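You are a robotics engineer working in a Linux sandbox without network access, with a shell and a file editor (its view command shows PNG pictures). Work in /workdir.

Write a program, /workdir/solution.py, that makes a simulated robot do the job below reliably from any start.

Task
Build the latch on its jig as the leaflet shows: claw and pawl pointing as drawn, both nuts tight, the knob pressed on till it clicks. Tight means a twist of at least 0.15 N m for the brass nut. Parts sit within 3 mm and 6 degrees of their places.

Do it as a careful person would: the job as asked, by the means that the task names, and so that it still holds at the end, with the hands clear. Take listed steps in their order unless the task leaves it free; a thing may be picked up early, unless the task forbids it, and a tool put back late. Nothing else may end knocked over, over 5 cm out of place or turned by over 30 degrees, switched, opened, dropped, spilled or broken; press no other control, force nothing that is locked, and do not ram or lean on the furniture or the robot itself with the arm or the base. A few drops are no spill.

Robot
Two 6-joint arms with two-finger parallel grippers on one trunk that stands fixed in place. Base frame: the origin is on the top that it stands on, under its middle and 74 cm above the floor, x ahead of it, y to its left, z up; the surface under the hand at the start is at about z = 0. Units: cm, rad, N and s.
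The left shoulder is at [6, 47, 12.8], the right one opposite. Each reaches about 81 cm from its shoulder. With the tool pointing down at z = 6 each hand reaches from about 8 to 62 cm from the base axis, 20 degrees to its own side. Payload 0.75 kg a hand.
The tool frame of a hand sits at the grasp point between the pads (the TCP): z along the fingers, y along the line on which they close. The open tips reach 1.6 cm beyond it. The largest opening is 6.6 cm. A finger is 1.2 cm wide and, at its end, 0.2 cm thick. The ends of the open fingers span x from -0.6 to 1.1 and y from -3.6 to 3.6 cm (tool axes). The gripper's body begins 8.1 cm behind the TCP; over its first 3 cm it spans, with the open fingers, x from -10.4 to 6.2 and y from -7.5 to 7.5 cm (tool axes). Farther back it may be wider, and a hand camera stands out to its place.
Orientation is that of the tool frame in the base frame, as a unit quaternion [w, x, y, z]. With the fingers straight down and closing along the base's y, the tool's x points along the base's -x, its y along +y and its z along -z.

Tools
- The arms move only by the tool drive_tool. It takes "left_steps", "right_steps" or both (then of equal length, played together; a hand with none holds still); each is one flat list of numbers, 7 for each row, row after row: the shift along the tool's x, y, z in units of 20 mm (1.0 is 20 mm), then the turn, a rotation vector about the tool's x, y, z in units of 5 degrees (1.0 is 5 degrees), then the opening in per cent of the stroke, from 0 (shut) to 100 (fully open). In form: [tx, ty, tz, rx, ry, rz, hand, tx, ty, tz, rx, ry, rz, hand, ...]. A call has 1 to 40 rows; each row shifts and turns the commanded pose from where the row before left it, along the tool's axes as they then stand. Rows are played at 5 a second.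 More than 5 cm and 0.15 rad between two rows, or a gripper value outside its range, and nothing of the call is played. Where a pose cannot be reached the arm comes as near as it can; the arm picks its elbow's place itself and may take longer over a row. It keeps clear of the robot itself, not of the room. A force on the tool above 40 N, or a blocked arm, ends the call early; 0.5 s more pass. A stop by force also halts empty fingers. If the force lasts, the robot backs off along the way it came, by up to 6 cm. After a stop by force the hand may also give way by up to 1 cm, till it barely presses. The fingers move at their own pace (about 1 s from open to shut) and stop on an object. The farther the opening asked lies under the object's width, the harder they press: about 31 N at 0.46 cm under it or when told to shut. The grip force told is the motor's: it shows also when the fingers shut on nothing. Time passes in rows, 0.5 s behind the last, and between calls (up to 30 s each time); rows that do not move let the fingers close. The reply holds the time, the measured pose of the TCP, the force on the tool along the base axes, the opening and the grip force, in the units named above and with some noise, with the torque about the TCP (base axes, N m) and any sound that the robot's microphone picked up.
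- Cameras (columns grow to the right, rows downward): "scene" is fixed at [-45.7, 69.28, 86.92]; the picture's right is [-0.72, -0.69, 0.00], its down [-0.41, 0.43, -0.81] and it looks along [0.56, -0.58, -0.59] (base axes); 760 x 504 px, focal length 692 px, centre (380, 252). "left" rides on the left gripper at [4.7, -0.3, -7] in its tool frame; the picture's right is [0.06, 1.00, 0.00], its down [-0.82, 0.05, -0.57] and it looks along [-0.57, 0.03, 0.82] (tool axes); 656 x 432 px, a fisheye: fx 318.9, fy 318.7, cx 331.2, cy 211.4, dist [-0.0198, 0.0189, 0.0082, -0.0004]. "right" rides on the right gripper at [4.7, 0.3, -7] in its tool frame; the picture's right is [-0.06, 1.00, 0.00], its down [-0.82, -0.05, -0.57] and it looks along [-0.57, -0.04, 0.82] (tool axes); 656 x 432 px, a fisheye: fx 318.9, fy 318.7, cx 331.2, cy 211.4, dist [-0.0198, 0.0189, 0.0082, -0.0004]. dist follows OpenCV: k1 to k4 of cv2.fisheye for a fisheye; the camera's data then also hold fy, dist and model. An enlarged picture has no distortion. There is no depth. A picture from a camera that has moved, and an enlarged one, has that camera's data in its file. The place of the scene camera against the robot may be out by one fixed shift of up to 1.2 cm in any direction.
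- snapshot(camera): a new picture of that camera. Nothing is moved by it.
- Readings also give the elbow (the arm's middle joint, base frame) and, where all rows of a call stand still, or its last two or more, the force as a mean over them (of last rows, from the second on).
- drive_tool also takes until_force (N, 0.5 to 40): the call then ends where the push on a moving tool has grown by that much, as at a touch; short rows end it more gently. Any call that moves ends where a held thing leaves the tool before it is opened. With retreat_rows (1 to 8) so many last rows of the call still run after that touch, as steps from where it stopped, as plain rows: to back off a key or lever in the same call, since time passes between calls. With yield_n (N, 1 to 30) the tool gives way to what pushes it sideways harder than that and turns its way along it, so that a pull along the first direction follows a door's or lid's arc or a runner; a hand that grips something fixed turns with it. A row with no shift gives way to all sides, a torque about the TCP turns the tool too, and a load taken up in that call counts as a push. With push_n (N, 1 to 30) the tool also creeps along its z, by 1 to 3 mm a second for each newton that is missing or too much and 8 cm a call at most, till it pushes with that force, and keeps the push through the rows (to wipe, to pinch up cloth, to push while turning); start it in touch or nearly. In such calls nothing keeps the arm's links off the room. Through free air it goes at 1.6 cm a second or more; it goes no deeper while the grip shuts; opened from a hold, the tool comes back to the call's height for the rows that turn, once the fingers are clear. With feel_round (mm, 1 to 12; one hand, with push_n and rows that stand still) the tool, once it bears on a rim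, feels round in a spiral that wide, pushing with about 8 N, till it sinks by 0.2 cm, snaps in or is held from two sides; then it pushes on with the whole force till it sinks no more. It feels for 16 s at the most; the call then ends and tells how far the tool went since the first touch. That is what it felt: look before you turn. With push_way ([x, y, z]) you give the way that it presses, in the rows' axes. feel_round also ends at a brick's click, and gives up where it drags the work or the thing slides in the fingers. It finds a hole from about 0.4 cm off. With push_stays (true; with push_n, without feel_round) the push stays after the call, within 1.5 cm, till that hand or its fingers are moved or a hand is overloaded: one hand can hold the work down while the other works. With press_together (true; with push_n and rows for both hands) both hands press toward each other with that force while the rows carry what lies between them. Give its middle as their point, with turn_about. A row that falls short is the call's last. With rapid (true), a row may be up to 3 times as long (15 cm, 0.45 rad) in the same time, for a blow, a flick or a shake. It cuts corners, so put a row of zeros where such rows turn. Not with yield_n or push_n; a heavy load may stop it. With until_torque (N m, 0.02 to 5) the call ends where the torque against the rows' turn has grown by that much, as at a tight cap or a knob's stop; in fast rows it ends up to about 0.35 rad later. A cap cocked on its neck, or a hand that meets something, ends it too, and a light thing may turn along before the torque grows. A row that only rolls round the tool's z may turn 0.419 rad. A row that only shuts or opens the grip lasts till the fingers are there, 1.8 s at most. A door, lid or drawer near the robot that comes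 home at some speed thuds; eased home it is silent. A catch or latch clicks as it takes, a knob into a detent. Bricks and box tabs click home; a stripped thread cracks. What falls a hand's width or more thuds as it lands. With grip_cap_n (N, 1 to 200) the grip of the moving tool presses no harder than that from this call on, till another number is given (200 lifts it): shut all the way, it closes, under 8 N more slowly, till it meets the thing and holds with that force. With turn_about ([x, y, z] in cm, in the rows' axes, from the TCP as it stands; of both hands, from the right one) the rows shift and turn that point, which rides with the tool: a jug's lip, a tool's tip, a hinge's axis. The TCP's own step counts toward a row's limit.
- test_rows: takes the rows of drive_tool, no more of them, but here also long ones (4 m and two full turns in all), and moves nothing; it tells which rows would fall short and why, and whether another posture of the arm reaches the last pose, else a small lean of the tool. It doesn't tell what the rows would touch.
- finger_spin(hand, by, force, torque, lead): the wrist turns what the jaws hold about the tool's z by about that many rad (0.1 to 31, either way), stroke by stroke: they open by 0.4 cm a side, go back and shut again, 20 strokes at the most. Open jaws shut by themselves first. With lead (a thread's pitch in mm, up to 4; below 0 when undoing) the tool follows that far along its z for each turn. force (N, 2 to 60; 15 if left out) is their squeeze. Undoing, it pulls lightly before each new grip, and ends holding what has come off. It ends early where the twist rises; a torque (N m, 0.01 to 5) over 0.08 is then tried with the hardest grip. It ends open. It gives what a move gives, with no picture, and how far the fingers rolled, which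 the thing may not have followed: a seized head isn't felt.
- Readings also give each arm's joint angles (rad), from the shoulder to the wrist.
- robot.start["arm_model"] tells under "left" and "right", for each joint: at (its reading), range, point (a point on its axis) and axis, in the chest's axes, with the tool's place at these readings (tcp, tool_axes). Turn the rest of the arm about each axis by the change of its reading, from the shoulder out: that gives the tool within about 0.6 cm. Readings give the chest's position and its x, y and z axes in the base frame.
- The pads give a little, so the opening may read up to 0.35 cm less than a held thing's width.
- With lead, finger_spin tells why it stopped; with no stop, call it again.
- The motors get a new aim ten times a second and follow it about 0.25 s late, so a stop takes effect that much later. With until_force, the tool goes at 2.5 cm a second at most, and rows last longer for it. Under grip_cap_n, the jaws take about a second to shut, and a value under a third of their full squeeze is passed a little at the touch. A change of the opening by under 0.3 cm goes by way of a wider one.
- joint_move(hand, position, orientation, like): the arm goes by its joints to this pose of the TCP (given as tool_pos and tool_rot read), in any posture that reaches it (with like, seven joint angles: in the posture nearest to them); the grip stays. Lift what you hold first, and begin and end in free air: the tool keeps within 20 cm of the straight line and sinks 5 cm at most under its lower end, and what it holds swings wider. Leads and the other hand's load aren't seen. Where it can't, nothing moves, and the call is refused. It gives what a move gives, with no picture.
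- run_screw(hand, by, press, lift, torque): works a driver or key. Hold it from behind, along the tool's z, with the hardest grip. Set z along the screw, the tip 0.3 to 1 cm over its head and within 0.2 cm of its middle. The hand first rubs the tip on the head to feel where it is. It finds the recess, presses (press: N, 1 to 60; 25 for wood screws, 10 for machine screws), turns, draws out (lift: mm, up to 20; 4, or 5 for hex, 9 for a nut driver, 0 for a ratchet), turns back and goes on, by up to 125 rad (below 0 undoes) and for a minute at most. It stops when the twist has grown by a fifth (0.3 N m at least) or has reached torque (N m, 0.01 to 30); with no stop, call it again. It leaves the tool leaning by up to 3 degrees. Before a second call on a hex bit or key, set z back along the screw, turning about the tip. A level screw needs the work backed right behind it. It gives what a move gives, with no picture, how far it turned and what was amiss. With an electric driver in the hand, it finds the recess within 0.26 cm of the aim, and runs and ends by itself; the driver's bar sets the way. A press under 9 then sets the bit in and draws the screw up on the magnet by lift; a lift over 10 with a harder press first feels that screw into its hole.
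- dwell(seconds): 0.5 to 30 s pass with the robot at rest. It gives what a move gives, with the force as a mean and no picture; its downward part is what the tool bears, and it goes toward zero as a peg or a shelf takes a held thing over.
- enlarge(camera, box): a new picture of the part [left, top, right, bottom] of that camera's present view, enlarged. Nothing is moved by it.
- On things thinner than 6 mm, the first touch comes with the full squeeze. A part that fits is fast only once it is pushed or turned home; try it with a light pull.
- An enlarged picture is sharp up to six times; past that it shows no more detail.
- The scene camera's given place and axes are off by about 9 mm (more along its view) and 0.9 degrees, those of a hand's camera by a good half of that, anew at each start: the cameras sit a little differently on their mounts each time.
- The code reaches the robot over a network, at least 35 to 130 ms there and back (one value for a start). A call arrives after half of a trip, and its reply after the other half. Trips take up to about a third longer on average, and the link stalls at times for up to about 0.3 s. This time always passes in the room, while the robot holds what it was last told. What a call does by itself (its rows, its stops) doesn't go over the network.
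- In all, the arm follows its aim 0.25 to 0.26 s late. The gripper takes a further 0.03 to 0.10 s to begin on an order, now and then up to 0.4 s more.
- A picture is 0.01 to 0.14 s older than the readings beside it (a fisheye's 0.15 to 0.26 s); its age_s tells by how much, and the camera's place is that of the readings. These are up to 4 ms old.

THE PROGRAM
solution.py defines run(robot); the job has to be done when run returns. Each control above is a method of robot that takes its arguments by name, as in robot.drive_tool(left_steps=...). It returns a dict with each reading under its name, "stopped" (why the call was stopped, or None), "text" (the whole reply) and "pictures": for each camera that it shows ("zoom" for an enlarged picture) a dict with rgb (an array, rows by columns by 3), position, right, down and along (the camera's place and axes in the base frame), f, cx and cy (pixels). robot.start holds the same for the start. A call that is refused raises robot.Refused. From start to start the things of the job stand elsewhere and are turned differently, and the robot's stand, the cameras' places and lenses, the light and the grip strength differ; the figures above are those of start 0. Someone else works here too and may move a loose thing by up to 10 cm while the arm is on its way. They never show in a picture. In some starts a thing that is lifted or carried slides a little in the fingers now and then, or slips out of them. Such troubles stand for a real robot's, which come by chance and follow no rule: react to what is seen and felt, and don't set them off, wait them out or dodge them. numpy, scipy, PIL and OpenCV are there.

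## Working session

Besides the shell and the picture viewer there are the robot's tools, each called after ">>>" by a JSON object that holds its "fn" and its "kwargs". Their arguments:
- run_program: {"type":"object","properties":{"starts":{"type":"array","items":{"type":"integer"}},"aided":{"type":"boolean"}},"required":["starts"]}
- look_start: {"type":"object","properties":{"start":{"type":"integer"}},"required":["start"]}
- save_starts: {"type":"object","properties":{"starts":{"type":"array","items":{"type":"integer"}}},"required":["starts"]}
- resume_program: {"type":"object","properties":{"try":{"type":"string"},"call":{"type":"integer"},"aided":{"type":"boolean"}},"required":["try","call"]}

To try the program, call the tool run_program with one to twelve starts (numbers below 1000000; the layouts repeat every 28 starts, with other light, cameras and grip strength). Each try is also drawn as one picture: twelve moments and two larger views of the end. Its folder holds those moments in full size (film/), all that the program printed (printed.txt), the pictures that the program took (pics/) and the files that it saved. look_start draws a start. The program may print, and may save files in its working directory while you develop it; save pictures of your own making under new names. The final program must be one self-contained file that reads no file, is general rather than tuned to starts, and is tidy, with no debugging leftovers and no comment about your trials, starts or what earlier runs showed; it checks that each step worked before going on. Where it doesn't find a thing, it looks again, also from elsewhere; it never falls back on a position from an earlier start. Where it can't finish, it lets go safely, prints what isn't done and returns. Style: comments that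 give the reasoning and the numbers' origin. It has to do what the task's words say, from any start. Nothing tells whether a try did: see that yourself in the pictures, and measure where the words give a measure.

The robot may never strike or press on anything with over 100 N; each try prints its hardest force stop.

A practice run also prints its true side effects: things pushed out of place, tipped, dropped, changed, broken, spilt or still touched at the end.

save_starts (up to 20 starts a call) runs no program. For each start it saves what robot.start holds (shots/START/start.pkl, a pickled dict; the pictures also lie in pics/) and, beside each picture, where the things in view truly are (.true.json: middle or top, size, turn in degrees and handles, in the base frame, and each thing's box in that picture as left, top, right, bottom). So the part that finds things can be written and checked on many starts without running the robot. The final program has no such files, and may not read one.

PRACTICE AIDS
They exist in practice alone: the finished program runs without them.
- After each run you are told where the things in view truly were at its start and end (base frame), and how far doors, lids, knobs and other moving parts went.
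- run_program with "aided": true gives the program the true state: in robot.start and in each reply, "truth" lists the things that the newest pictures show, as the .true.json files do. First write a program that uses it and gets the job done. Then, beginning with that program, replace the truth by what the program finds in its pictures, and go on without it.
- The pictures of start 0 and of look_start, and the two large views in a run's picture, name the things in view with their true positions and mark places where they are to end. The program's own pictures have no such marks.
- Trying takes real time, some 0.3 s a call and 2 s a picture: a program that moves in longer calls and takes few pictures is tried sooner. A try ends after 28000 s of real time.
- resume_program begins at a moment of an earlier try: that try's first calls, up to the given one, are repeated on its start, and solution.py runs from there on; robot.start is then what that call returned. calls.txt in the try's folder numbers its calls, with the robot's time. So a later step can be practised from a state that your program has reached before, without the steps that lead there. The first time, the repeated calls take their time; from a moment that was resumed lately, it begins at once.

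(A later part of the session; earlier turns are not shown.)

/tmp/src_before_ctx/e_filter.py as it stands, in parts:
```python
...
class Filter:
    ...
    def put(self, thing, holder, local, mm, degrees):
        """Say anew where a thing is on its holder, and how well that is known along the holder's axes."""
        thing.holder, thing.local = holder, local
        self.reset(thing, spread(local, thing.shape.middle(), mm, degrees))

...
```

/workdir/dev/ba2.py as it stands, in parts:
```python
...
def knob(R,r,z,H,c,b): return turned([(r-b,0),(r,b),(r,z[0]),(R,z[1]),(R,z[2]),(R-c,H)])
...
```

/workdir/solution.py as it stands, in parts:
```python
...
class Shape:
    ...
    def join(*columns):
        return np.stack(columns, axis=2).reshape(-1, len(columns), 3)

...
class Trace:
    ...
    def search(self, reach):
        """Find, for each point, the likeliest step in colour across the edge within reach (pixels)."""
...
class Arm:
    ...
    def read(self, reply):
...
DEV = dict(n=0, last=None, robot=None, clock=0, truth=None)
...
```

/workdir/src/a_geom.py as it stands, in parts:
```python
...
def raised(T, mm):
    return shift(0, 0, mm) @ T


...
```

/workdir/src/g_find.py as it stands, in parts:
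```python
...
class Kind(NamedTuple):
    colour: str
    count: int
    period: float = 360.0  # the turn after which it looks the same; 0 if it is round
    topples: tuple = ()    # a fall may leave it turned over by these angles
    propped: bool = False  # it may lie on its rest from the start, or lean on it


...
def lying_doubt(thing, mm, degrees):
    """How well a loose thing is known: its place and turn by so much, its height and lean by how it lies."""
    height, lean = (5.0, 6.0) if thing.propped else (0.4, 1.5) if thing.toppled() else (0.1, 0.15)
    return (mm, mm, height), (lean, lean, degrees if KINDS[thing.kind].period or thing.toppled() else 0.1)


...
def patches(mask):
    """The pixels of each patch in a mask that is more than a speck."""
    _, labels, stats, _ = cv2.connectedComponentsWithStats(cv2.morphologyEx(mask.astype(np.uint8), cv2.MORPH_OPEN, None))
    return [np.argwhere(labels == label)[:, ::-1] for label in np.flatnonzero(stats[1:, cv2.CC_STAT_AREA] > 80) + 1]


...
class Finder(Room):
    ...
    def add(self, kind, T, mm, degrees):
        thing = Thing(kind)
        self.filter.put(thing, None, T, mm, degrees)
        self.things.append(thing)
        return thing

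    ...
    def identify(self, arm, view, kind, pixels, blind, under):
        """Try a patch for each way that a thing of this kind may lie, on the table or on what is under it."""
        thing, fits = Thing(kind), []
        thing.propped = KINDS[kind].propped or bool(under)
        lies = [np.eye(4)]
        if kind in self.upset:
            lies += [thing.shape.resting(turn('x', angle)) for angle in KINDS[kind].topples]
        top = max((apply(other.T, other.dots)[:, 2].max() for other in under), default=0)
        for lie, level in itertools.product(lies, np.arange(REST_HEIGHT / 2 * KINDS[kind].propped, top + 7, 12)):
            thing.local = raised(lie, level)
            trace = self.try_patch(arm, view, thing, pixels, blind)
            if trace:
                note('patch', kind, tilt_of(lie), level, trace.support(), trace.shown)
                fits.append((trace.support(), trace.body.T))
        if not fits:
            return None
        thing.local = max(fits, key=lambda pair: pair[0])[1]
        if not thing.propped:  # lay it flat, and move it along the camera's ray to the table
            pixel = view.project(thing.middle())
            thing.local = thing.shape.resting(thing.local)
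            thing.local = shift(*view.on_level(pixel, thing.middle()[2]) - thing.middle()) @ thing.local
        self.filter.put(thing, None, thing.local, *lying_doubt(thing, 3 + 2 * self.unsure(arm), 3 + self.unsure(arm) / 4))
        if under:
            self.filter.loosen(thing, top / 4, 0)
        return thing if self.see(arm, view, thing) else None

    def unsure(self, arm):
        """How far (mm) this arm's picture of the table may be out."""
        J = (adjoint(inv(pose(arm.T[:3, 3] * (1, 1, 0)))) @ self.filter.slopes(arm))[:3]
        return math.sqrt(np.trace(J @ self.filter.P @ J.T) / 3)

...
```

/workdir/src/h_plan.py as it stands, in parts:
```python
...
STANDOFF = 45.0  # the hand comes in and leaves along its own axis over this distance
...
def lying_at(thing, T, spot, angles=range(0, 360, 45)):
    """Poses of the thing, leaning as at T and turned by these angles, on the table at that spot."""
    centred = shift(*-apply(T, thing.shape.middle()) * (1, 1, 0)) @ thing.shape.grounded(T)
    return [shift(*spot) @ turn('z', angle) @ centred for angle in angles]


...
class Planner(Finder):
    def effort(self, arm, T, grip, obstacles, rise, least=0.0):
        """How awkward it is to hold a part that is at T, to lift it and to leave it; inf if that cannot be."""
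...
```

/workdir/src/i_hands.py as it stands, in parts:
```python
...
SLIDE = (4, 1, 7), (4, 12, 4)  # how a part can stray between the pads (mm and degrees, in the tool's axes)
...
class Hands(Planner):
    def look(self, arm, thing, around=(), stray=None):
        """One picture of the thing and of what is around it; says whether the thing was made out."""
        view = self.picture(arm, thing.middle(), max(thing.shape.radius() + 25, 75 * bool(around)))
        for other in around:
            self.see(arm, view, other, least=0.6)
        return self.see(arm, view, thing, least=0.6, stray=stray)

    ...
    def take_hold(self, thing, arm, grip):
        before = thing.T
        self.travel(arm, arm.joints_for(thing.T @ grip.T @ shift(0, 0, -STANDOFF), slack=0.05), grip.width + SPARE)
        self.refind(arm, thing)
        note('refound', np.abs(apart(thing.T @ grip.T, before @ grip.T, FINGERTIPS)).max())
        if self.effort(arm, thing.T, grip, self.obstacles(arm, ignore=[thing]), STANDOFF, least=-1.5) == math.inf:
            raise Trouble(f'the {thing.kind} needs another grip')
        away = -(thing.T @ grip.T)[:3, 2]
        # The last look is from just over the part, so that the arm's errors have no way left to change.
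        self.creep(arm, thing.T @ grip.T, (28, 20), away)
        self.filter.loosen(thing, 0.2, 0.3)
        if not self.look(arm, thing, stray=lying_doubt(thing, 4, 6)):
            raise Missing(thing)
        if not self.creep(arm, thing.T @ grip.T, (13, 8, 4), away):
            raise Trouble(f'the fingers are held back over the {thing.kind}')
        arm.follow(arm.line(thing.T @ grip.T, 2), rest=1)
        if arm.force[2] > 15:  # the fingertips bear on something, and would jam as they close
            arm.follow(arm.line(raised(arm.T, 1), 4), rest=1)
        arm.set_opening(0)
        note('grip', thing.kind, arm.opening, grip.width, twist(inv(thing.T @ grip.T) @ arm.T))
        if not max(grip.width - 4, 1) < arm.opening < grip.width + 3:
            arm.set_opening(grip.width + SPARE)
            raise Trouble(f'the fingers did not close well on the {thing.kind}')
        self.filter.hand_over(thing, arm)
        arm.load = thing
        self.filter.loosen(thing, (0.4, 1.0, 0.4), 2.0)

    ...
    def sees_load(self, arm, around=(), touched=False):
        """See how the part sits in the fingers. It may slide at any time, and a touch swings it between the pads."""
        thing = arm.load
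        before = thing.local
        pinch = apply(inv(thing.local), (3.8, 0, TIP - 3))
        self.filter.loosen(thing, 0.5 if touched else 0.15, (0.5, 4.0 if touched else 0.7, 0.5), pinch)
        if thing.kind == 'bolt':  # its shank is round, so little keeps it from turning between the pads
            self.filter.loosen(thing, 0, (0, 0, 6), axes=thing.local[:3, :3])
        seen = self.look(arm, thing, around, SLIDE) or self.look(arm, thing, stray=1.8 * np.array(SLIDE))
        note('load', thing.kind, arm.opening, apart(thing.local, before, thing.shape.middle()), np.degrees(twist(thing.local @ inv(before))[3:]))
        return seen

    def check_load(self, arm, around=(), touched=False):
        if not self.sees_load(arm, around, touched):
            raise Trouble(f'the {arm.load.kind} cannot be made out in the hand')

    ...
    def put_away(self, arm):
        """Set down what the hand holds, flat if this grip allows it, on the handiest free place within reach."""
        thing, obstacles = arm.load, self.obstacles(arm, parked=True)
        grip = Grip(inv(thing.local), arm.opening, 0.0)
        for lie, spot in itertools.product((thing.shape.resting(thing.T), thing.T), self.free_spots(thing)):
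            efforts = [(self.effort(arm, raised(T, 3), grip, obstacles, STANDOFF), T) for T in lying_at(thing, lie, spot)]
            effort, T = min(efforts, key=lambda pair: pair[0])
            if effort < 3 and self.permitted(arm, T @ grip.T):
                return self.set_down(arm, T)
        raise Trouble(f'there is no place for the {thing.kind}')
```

```bash
cd /workdir; cat src/c_view.py src/e_filter.py
```

```text
# ----------------------------------------------------------------------------------------------
# Pictures, and fitting the shapes' edges to them.
# ----------------------------------------------------------------------------------------------
class Body:
    """A shape at a pose."""

    def __init__(self, shape, T):
        self.shape, self.T = shape, T


class View:
    """A pinhole picture; T is the camera's pose (x right, y down, z along the view)."""

    def __init__(self, picture):
        self.T = self.told = camera_pose(picture)
        self.rgb = np.asarray(picture['rgb'])[..., :3]
        self.size = np.array(self.rgb.shape[1::-1])
        self.f = float(picture['f'])
        self.centre = np.array([picture['cx'], picture['cy']]) - 0.5
        self.cache = {}

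    def pixels(self, points):
        """Where points of the camera's frame appear."""
        return self.f * points[..., :2] / np.maximum(points[..., 2:], 1e-3) + self.centre

    def project(self, points):
        return self.pixels(apply(inv(self.T), points))

    def on_level(self, pixels, height=0.0):
        """Where the rays through these pixels meet the level of that height."""
        rays = np.insert((pixels - self.centre) / self.f, 2, 1.0, axis=-1) @ self.T[:3, :3].T
        return self.T[:3, 3] + rays * (height - self.T[2, 3]) / np.minimum(rays[..., 2:], -1e-3)

    def scale(self, point):
        """Pixels per mm at that point."""
        return self.f / max(apply(inv(self.T), point)[2], 10.0)

    def inside(self, pixels, margin=3):
        return ((pixels > margin) & (pixels < self.size - 1 - margin)).all(-1)

    def sample(self, pixels, blur):
        if blur not in self.cache:
            self.cache[blur] = cv2.GaussianBlur(self.rgb.astype(np.float32), (0, 0), blur)
        grid = pixels.reshape(len(pixels), -1, 2).astype(np.float32)
        colours = cv2.remap(self.cache[blur], grid, None, cv2.INTER_LINEAR, borderMode=cv2.BORDER_REPLICATE)
        return colours.reshape(pixels.shape[:-1] + (3,))

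    def edge_maps(self, cell):
        """For each of 8 directions, how clear an edge each cell of the picture holds (0 to 1)."""
        if 'edges' not in self.cache:
            image = cv2.GaussianBlur(self.rgb.astype(np.float32), (0, 0), 0.9)
            fine = image - cv2.GaussianBlur(image, (0, 0), 3.0)
            gx, gy = cv2.Sobel(fine, -1, 1, 0) / 8, cv2.Sobel(fine, -1, 0, 1) / 8
            xx, yy, xy = (cv2.blur((a * b).sum(2), (3, 3)) for a, b in ((gx, gx), (gy, gy), (gx, gy)))
            power = np.hypot(xx - yy, 2 * xy)
            strength, angle = power / (power + (1 + 0.015 * image.mean(2)) ** 2), np.arctan2(2 * xy, xx - yy)
            self.cache['edges'] = [strength * np.clip(2 * np.cos(angle - k * math.pi / 4) - 1, 0, 1) for k in range(8)]
        if ('edges', cell) not in self.cache:
            pooled = [cv2.dilate(m, np.ones((cell, cell), np.uint8))[cell // 2::cell, cell // 2::cell]
                      for m in self.cache['edges']]
            maps = np.array([cv2.GaussianBlur(m, (0, 0), 0.7) for m in pooled])
            self.cache['edges', cell] = maps - 0.5 * maps.mean(0)  # clutter has edges in all directions
        return self.cache['edges', cell]

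    def colours(self):
        """Masks of the four colours of the job's things, told from the table's by ratios, which shadows keep."""
        if 'colours' not in self.cache:
            red, green, blue = np.log(cv2.GaussianBlur(self.rgb.astype(np.float32), (0, 0), 1.0) + 10).transpose(2, 0, 1)
            warm, yellow = red - blue, green - (red + blue) / 2
            # The table is the warmest of the large, bright faces. Against it, steel and black paint read
            # about -0.22, the strap -1.1, brass +0.65 and the knob +0.9 with a yellow of -0.5.
            plain = (green > np.percentile(green, 75) - 0.5) & (np.abs(warm - 0.25) < 0.3)
            warm -= np.percentile(warm[plain], 80) if plain.any() else 0.3
            self.cache['colours'] = {'grey': (warm < -0.125) & (warm > -0.6), 'blue': warm < -0.6,
                                     'brass': (warm > 0.25) & (yellow > -0.1), 'red': (warm > 0.25) & (yellow < -0.2)}
        return self.cache['colours']

    def silhouette(self, body):
        """The pixels that a body covers."""
        shape, mask = body.shape.at(inv(self.T) @ body.T), np.zeros(self.size[::-1], bool)
        corners = self.pixels(shape.corners())
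        low, high = (np.clip(v, 0, self.size).astype(int) for v in (corners.min(0), corners.max(0) + 2))
        if (high > low).all():
            step = int(max(high - low) / 130) + 1
            grid = np.mgrid[low[0]:high[0]:step, low[1]:high[1]:step].T + (step - 1) / 2
            far = 5000 * np.insert((grid - self.centre) / self.f, 2, 1.0, axis=2)
            covered = hidden(far.reshape(-1, 3), shape).reshape(grid.shape[:2]).repeat(step, 0).repeat(step, 1)
            mask[low[1]:high[1], low[0]:high[0]] = covered[:high[1] - low[1], :high[0] - low[0]]
        return mask


def grown(mask, pixels):
    return cv2.distanceTransform((~mask).astype(np.uint8), cv2.DIST_L2, 3) <= pixels


def camera_pose(picture):
    axes = np.array([picture['right'], picture['down'], picture['along']], float).T
    return pose(np.array(picture['position']) * 10, Rotation.from_matrix(axes).as_matrix())


class Trace:
    """Points along the edges of a body that a view should show, where other bodies do not cover them."""

    def __init__(self, view, body, others=(), most=600):
        self.view, self.body = view, body
        shape = body.shape.at(inv(view.T) @ body.T)
        facing = (shape.sides * shape.edges[:, :1]).sum(2) < 0
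        weight = np.where(facing[:, 0] != facing[:, 1], shape.weight[:, 0], shape.weight[:, 1] * facing[:, 0])
        ends = view.pixels(shape.edges)
        length = np.linalg.norm(ends[:, 1] - ends[:, 0], axis=1)
        length = np.minimum(length, 3000) * (weight > 0) * (shape.edges[:, :, 2].min(1) > 10)
        total = np.cumsum(length)
        spacing = max(np.clip(total[-1] / 150, 2, 5), total[-1] / (3 * most))
        marks = np.arange(spacing / 2, total[-1], spacing)
        index = np.searchsorted(total, marks)
        part = (1 - (total[index] - marks) / length[index])[:, None]
        points = shape.edges[index, 0] * (1 - part) + shape.edges[index, 1] * part
        keep = np.flatnonzero(~hidden(points, shape))
        possible = weight[index[keep]].sum()
        keep = keep[view.inside(view.pixels(points[keep]))]
        for other in others:
            if other is not body and len(keep):
                keep = keep[~hidden(points[keep], other.shape.at(inv(view.T) @ other.T))]
        self.shown = weight[index[keep]].sum() / max(possible, 1e-9)
        keep = keep[::len(keep) // most + 1]
        self.weight = weight[index[keep]]
        a, b = body.shape.edges[index[keep]].transpose(1, 0, 2)
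        self.points, self.along = a + part[keep] * (b - a), unit(b - a)
        self.scale = view.scale(apply(body.T, body.shape.middle()))

    def place(self):
        """The points' pixels and the edges' normals there, at the body's present pose."""
        T = inv(self.view.T) @ self.body.T
        at = self.view.pixels(apply(T, self.points))
        along = unit(self.view.pixels(apply(T, self.points + 0.1 * self.along)) - at)
        return at, along[:, ::-1] * [-1, 1]

    def slide(self, reach):
        """The shift in the picture (pixels) that lays the edges best onto it, and its merit."""
        if not len(self.points):
            return np.zeros(2), 0.0
        at, normal = self.place()
        cell = int(np.clip(round(reach / 14), 2, 6))
        n = int(reach / cell) + 1
        if ('padded', cell, n) not in self.view.cache:
            self.view.cache['padded', cell, n] = np.pad(self.view.edge_maps(cell), ((0, 0), (n, n + 1), (n, n + 1)))
        windows = np.lib.stride_tricks.sliding_window_view(
            self.view.cache['padded', cell, n], (2 * n + 1, 2 * n + 1), axis=(1, 2))
        bins = np.round(np.arctan2(normal[:, 1], normal[:, 0]) * 8 / np.pi).astype(int) % 8
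        x, y = ((at + 0.5) // cell).astype(int).T
        merit = np.tensordot(self.weight.astype(np.float32), windows[bins, y, x], 1) / (self.weight.sum() + 5)
        away = np.arange(-n, n + 1) / n
        merit *= 1 - 0.1 * (away[:, None] ** 2 + away[None] ** 2)
        row, column = np.unravel_index(merit.argmax(), merit.shape)
        return np.array([column - n, row - n], float) * cell, float(merit.max())

    def search(self, reach):
        """Find, for each point, the likeliest step in colour across the edge within reach (pixels)."""
        at, self.normal = self.place()
        step = max(0.5, reach / 12)
        offsets = np.arange(-14, 15) * step
        along = self.normal[:, ::-1] * [-1, 1]
        grid = (at[:, None, None] + offsets[None, :, None, None] * self.normal[:, None, None]
                + np.array([-2.0, 0, 2.0])[None, None, :, None] * along[:, None, None])
        colour = self.view.sample(grid, 0.7 if step < 1 else 1.2).mean(2)
        slope = (colour[:, 2:] - colour[:, :-2]) / 2
        # A shadow's soft rim is a wide slope and an edge a narrow one: take the wide part away.
        wide = cv2.blur(slope, (9, 1), borderType=cv2.BORDER_REPLICATE)
        sharp = np.maximum(((slope - wide) * unit(slope)).sum(2), 0) / min(step, 1)
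        strength = sharp / (sharp + 2 + 0.03 * colour[:, 1:-1].mean(2))
        peak = (sharp[:, 1:-1] >= sharp[:, :-2]) & (sharp[:, 1:-1] > sharp[:, 2:])
        merit = peak * strength[:, 1:-1] * np.exp(-(offsets[2:-2] / reach) ** 2)
        best = merit.argmax(1) + 1
        rows = np.arange(len(best))
        before, here, after = (sharp[rows, best + k] for k in (-1, 0, 1))
        fine = np.clip(0.5 * (before - after) / np.minimum(before - 2 * here + after, -1e-6), -0.5, 0.5)
        self.found = at + (offsets[best + 1] + fine * step)[:, None] * self.normal
        self.strength = strength[rows, best] * (merit.max(1) > 0)

    def misses(self):
        return ((self.view.project(apply(self.body.T, self.points)) - self.found) * self.normal).sum(1)

    def pull(self, reach):
        """Normal equations (H, g) for a small twist of the body that would remove the misses."""
        misses = self.misses()
        slopes = np.einsum('ni,nij->nj', self.normal, pixel_slopes(self.view, self.body.T, self.points))
        # An edge is good to half a pixel and 0.12 mm of shape; its points share these errors,
        # so a whole body counts for no more than 25 independent ones.
        error = max(math.hypot(0.5, 0.12 * self.scale), 0.25 * reach)
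        weight = self.weight * np.clip(2.5 * self.strength, 0, 1) / (1 + (misses / (1.6 * error)) ** 2) ** 2
        weight *= min(0.3, 25 / self.weight.sum()) / error ** 2
        return slopes.T @ (slopes * weight[:, None]), slopes.T @ (misses * weight)

    def support(self):
        """The share of the points that have a clear edge right under them."""
        if not len(self.points):
            return 0.0
        good = np.clip(2.5 * self.strength, 0, 1) * (np.abs(self.misses()) < max(1.1, 0.3 * self.scale))
        return float((good * self.weight).sum() / (self.weight.sum() + 2))


def pixel_slopes(view, T, points):
    """How the pixels of a body's points move with a small twist of the body, as (n, 2, 6)."""
    to_camera = inv(view.T) @ T
    p = apply(to_camera, points)
    R = to_camera[:3, :3]
    shifts = view.f / p[:, 2, None, None] * (R[:2] - (p[:, :2] / p[:, 2:])[:, :, None] * R[2])
    return np.concatenate([shifts, cross(points[:, None], shifts)], axis=2)


def likeliest(view, shape, poses, covariance, reach, others=()):
    """Slide each of the poses over the picture; returns them as moved, the best first, with their merits."""
    tried = []
    for T in poses:
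        trace = Trace(view, Body(shape, T), others, most=200)
        pixels, merit = trace.slide(reach)
        G = pixel_slopes(view, T, shape.middle()[None])[0][:, :3]
        C = covariance[:3, :3]
        tried.append((merit, T @ shift(*C @ G.T @ np.linalg.solve(G @ C @ G.T + np.eye(2), pixels))))
    return sorted(tried, key=lambda pair: -pair[0])


def fit(view, body, expected, covariance, others, reach):
    """Pull the body's edges onto the picture, searching less far in each round; returns its trace.

    The body was expected at that pose, with that covariance.
    """
    prior = np.linalg.inv(covariance)
    for i, r in enumerate([r for r in (17, 12, 9, 6, 4, 3, 2.5, 2.5) if r <= reach]):
        if i % 3 == 0:
            trace = Trace(view, body, others)
        if not len(trace.points):
            break
        trace.search(r)
        for _ in range(3):
            H, g = trace.pull(r)
            body.T = body.T @ untwist(np.linalg.solve(H + prior, -g - prior @ twist(inv(expected) @ body.T)))
    return trace


def locate(view, shape, expected, covariance, others=()):
    """Fit a shape that is expected at about this pose. If that is vague, start from several guesses."""
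    points = np.vstack([shape.middle(), shape.corners()[::len(shape.corners()) // 30 + 1]])
    G = pixel_slopes(view, expected, points)
    place, form = (math.sqrt(np.einsum('nij,jk,nik->n', g, covariance, g).max()) for g in (G[:1], G - G[0]))
    if place + form < 3.5:
        return fit(view, Body(shape, expected), expected, covariance, others, max(4, 2.6 * (place + form)))

    def merit(trace):
        return trace.support() - 0.004 * surprise(expected, trace.body.T, covariance)

    # Sliding covers the place in the picture; the guesses cover what is left, in steps of a few pixels.
    # Till a fit is clearly right, new ones are scattered ever more narrowly round the best so far.
    gain = covariance @ G[0].T @ np.linalg.inv(G[0] @ covariance @ G[0].T + np.eye(2))
    scatter = np.linalg.cholesky(covariance).T @ (np.eye(6) - gain @ G[0]).T
    random, centre, traces = np.random.default_rng(0), expected, []
    for width, slide in ((1.2, min(3 * place + 4, 200)), (0.8, 24), (0.4, 24)):
        draws = width * random.standard_normal((int(min(form ** 1.5, 60)), 6)) @ scatter
        slid = likeliest(view, shape, [centre] + [centre @ untwist(d) for d in draws], covariance, slide, others)
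        starts = zip([T for _, T in slid[:2] + slid], (6, 6, 12, 12, 17, 17)[:2 + int(form)])
        traces += [fit(view, Body(shape, T), expected, covariance, others, reach) for T, reach in starts]
        traces.append(fit(view, Body(shape, max(traces, key=merit).body.T), expected, covariance, others, 12))
        best = max(traces, key=merit)
        if form < 4 or best.support() > 0.88:
            break
        centre = best.body.T
    return best


def surprise(expected, found, covariance):
    """The squared distance of two poses, in standard deviations."""
    away = twist(inv(expected) @ found)
    return away @ np.linalg.solve(covariance, away)


def spread(T, about, mm, degrees, axes=None):
    """The covariance of a pose's twist, for errors of a point of the body along the base's or other axes."""
    sigma = np.r_[np.broadcast_to(mm, 3), np.radians(np.broadcast_to(degrees, 3))]
    carry = adjoint(inv(T) @ pose(apply(T, about), axes))
    return carry @ np.diag(sigma ** 2) @ carry.T


# ----------------------------------------------------------------------------------------------
# What is known. The joints' readings are off by degrees, but steadily so: one Kalman filter holds
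# these errors together with the poses of all things, and every picture improves them all.
# ----------------------------------------------------------------------------------------------
# Spread of the joints' offsets (rad), of their give (rad per N m) and of a camera on its mount.
ARM_ERRORS = np.r_[np.radians([0.6, 0.7, 0.7, 2.5, 2.0, 2.0]), 1e-6, 0.002, 0.002, 0.002, 0.002, 1e-6,
                   [6.0] * 3, [0.008] * 3]
ARM_DRIFT = np.r_[np.radians([0.03, 0.03, 0.03, 0.1, 0.1, 0.1]), np.zeros(12)]  # from one posture to a far one


class Thing:
    """`local` is its pose on its holder: a hand, another thing, or None for the table."""

    def __init__(self, kind, shape=None):
        self.kind, self.shape = kind, shape or SHAPES[kind]
        self.dots = self.shape.dots(max(4.0, self.shape.radius() / 12))
        self.holder, self.local = None, np.eye(4)
        self.propped = False  # it may lie on something else, or lean on it

    @property
    def T(self):
        return self.holder.T @ self.local if self.holder else self.local

    def middle(self):
        return apply(self.T, self.shape.middle())

    def toppled(self):
        return tilt_of(self.T) > 45

    def nudge(self, change):
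        self.local = self.local @ untwist(change)


class Filter:
    def __init__(self, arms):
        self.rows, self.P = {}, np.zeros((0, 0))
        self.last_seen_from = {arm: arm.q for arm in arms}
        for arm in arms:
            self.reset(arm, np.diag(ARM_ERRORS ** 2))

    def reset(self, entry, covariance):
        if entry not in self.rows:
            self.rows[entry] = slice(len(self.P), len(self.P) + len(covariance))
            self.P = block_diag(self.P, covariance)
        rows = self.rows[entry]
        self.P[rows], self.P[:, rows] = 0, 0
        self.P[rows, rows] = covariance

    def put(self, thing, holder, local, mm, degrees):
        """Say anew where a thing is on its holder, and how well that is known along the holder's axes."""
        thing.holder, thing.local = holder, local
        self.reset(thing, spread(local, thing.shape.middle(), mm, degrees))

    def loosen(self, thing, mm, degrees, about=None, axes=None):
        """The thing may have moved on its holder by this much, turning about that point of it."""
        rows, about = self.rows[thing], thing.shape.middle() if about is None else about
        self.P[rows, rows] += spread(thing.local, about, mm, degrees, axes)

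    def drift(self, arm, amount):
        rows = self.rows[arm]
        self.P[rows, rows] += np.diag(ARM_DRIFT ** 2) * amount

    def slopes(self, entry):
        """The twist, in the base frame, of a thing or a tool for a unit change of each unknown."""
        J = np.zeros((6, len(self.P)))
        while isinstance(entry, Thing):
            J[:, self.rows[entry]] = adjoint(entry.T)
            entry = entry.holder
        if entry:
            J[:, self.rows[entry]] = np.c_[entry.slopes(), np.zeros((6, 6))]
        return J

    def hand_over(self, thing, holder):
        """The thing stays where it is but goes with another holder from now on."""
        T, F = thing.T, np.eye(len(self.P))
        F[self.rows[thing]] = adjoint(inv(T)) @ (self.slopes(thing) - self.slopes(holder))
        self.P = F @ self.P @ F.T
        thing.holder, thing.local = holder, inv(holder.T) @ T if holder else T

    def begin_view(self, arm, picture):
        self.drift(arm, min(np.abs(arm.q - self.last_seen_from[arm]).sum(), 1.0))
        self.last_seen_from[arm] = arm.q
        view = View(picture)
        view.T = arm.camera(view.told)
        return view

    def expect(self, arm, view, thing):
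        """How the thing's pose in the picture depends on the unknowns, and how uncertain it is."""
        camera = self.slopes(arm)
        camera[:, self.rows[arm].stop - 6:self.rows[arm].stop] = adjoint(view.T)
        J = adjoint(inv(thing.T)) @ (self.slopes(thing) - camera)
        # The readings are steady to 0.1 mm. A size is good to as much and half a pixel, which tells on distance.
        ray = thing.middle() - view.T[:3, 3]
        axes = Rotation.align_vectors([ray], [UP])[0].as_matrix()
        along = 0.1 + math.hypot(0.1, 0.5 / view.scale(thing.middle())) * np.linalg.norm(ray) / thing.shape.radius()
        return J, J @ self.P @ J.T + spread(thing.T, thing.shape.middle(), (0.1, 0.1, along), 0.15, axes)

    def observe(self, arm, view, thing, others=(), least=0.55, stray=None):
        """Find the thing in the picture. If enough of its edges are there, learn from it and say True.

        It may have strayed by so much (mm, degrees), and has if that fits clearly better.
        """
        others = [other for other in others if other is not thing]
        J, S = self.expect(arm, view, thing)
        trace = locate(view, thing.shape, thing.T, S, others)
        if stray is not None and (trace.support() < 0.9 or surprise(thing.T, trace.body.T, S) > 16):
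            wide = S + spread(thing.local, thing.shape.middle(), *stray)
            moved = locate(view, thing.shape, thing.T, wide, others)
            better = moved.support() > trace.support() + 0.04 and surprise(thing.T, moved.body.T, S) > 6
            if moved.support() > least and (better or surprise(thing.T, trace.body.T, S) > 16):
                note('STRAYED', thing.kind, trace.support(), moved.support())
                self.loosen(thing, *stray)
                trace, S = moved, wide
        if trace.support() < least or trace.shown < 0.12 or surprise(thing.T, trace.body.T, S) > 40:
            return False
        # The slopes hold for small changes only, so after a first step the fit is made again from there.
        seen = inv(view.T) @ trace.body.T
        self.correct(self.P @ J.T @ np.linalg.solve(S, twist(inv(thing.T) @ trace.body.T)), arm, view)
        step = twist(inv(thing.T) @ view.T @ seen)
        if np.linalg.norm(step[:3]) > 0.5:
            J, S = self.expect(arm, view, thing)
            trace = fit(view, Body(thing.shape, view.T @ seen), thing.T, S, others, 4)
            self.correct(self.P @ J.T @ np.linalg.solve(S, twist(inv(thing.T) @ trace.body.T)), arm, view)
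            seen = inv(view.T) @ trace.body.T
        trace.body.T = view.T @ seen
        H, PJ = trace.pull(2.5)[0], self.P @ J.T
        self.P -= PJ @ np.linalg.solve(np.eye(6) + H @ S, H) @ PJ.T
        self.P = (self.P + self.P.T) / 2
        return True

    def correct(self, change, arm, view):
        for entry, rows in self.rows.items():
            entry.nudge(change[rows])
        view.T = arm.camera(view.told)
```

```bash
cd /workdir; cat > final.py <<'E'
"""Builds the tidy solution.py from src/."""
import ast, glob, re, sys
head = open('src/0_head.txt').read()
text = ''.join(open(p).read() for p in sorted(glob.glob('src/[a-z]_*.py')))
lines = [l for l in text.split('\n') if not re.match(r'\s*(note|checkpoint)\(.*\)$', l) and not l.endswith('# dev')]
text = head + '\n'.join(lines)
tree = ast.parse(text)
open('solution.py', 'w').write(text)
for n, l in enumerate(text.split('\n'), 1):
    if len(l) > 120: print('long', n, len(l), l.strip()[:70])
    if re.search(r'\bnote\(|checkpoint|open\(|pickle|truth|DEV', l): print('dev', n, l)
    if '#' in l and re.search(r'\b(starts?|trials?|runs?|tries|try)\b', l.split('#', 1)[1]): print('word', n, l.strip())
stores, loads = {}, set()
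for node in ast.walk(tree):
    if isinstance(node, ast.Name): (loads.add(node.id) if isinstance(node.ctx, ast.Load) else stores.setdefault(node.id, node.lineno))
    elif isinstance(node, ast.Attribute): (loads.add(node.attr) if isinstance(node.ctx, ast.Load) else stores.setdefault(node.attr, node.lineno))
    elif isinstance(node, (ast.FunctionDef, ast.ClassDef)): stores.setdefault(node.name, node.lineno)
    elif isinstance(node, (ast.Import, ast.ImportFrom)):
        for a in node.names: stores.setdefault(a.asname or a.name, node.lineno)
print('unused', {k: v for k, v in stores.items() if k not in loads and not k.startswith('_') and k != 'run'})
for f in ast.walk(tree):
    if isinstance(f, ast.FunctionDef):
        names = [n for n in ast.walk(f) if isinstance(n, ast.Name)]
        used = {n.id for n in names if isinstance(n.ctx, ast.Load)}
        idle = ({n.id for n in names if isinstance(n.ctx, ast.Store)} | {a.arg for a in f.args.args}) - used - {'_', 'self'}
        if idle: print('idle in', f.name, idle)
print(len(lines), 'lines')
E
cat > src/0_head.txt <<'E'
"""Builds the latch on its jig: two bolts, the bracket, pawl and claw, the strap, two nuts and the knob.

The fits leave about a millimetre of play, while the arms' readings are off by several and by degrees.
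So nothing is placed by readings alone. Each thing has a shape whose edges are fitted to the hand
cameras' pictures, and one filter learns the poses of the things together with the errors of the arms.
A part is then lined up with its pins in a picture that shows both.

Every step is checked, by sight or by feel. If one fails, the hands are freed, lost parts are looked
for anew and the step begins again.
"""
E
python3 - <<'E'
import re
p='/workdir/src/i_hands.py'
s=open(p).read()
s=s.replace("        before = thing.T\n","        before = thing.T  # dev\n").replace("        before = thing.local\n","        before = thing.local  # dev\n")
old=s[s.index("        seen = self.look(arm, thing, around, SLIDE)"):s.index("    def check_load")]
s=s.replace(old,"        return self.look(arm, thing, around, SLIDE) or self.look(arm, thing, stray=1.8 * np.array(SLIDE))\n\n").replace("        before = thing.local  # dev\n","")
open(p,'w').write(s)
p='/workdir/src/g_find.py'
s=open(p).read()
s=s.replace("it may lie on its rest from the start, or lean on it","at first it may lie on its rest, or lean on it")
open(p,'w').write(s)
E
python3 final.py
```

```text
long 413 121 red, green, blue = np.log(cv2.GaussianBlur(self.rgb.astype(np.float32)
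word 1242 # Finding the things: patches of the right colour say where to try a shape, its edges say whether it is there.
long 1276 121 _, labels, stats, _ = cv2.connectedComponentsWithStats(cv2.morphologyE
long 1363 122 self.filter.put(thing, None, thing.local, *lying_doubt(thing, 3 + 2 * 
long 1781 122 efforts = [(self.effort(arm, raised(T, 3), grip, obstacles, STANDOFF),
unused {}
2242 lines
```

```bash
cd /workdir; python3 - <<'E'
def sub(p, a, b):
    s=open(p).read(); assert s.count(a)==1, (p, a, s.count(a)); open(p,'w').write(s.replace(a,b))
sub('src/c_view.py', """            red, green, blue = np.log(cv2.GaussianBlur(self.rgb.astype(np.float32), (0, 0), 1.0) + 10).transpose(2, 0, 1)
""", """            smooth = cv2.GaussianBlur(self.rgb.astype(np.float32), (0, 0), 1.0)
            red, green, blue = np.log(smooth + 10).transpose(2, 0, 1)
""")
sub('src/g_find.py', """    _, labels, stats, _ = cv2.connectedComponentsWithStats(cv2.morphologyEx(mask.astype(np.uint8), cv2.MORPH_OPEN, None))
""", """    opened = cv2.morphologyEx(mask.astype(np.uint8), cv2.MORPH_OPEN, None)
    _, labels, stats, _ = cv2.connectedComponentsWithStats(opened)
""")
sub('src/g_find.py', """        self.filter.put(thing, None, thing.local, *lying_doubt(thing, 3 + 2 * self.unsure(arm), 3 + self.unsure(arm) / 4))
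""", """        unsure = self.unsure(arm)
        self.filter.put(thing, None, thing.local, *lying_doubt(thing, 3 + 2 * unsure, 3 + unsure / 4))
""")
sub('src/i_hands.py', """            efforts = [(self.effort(arm, raised(T, 3), grip, obstacles, STANDOFF), T) for T in lying_at(thing, lie, spot)]
""", """            poses = lying_at(thing, lie, spot)
            efforts = [(self.effort(arm, raised(T, 3), grip, obstacles, STANDOFF), T) for T in poses]
""")
E
python3 final.py; python3 -c "import solution"
```

```text
word 1243 # Finding the things: patches of the right colour say where to try a shape, its edges say whether it is there.
unused {}
2246 lines
```

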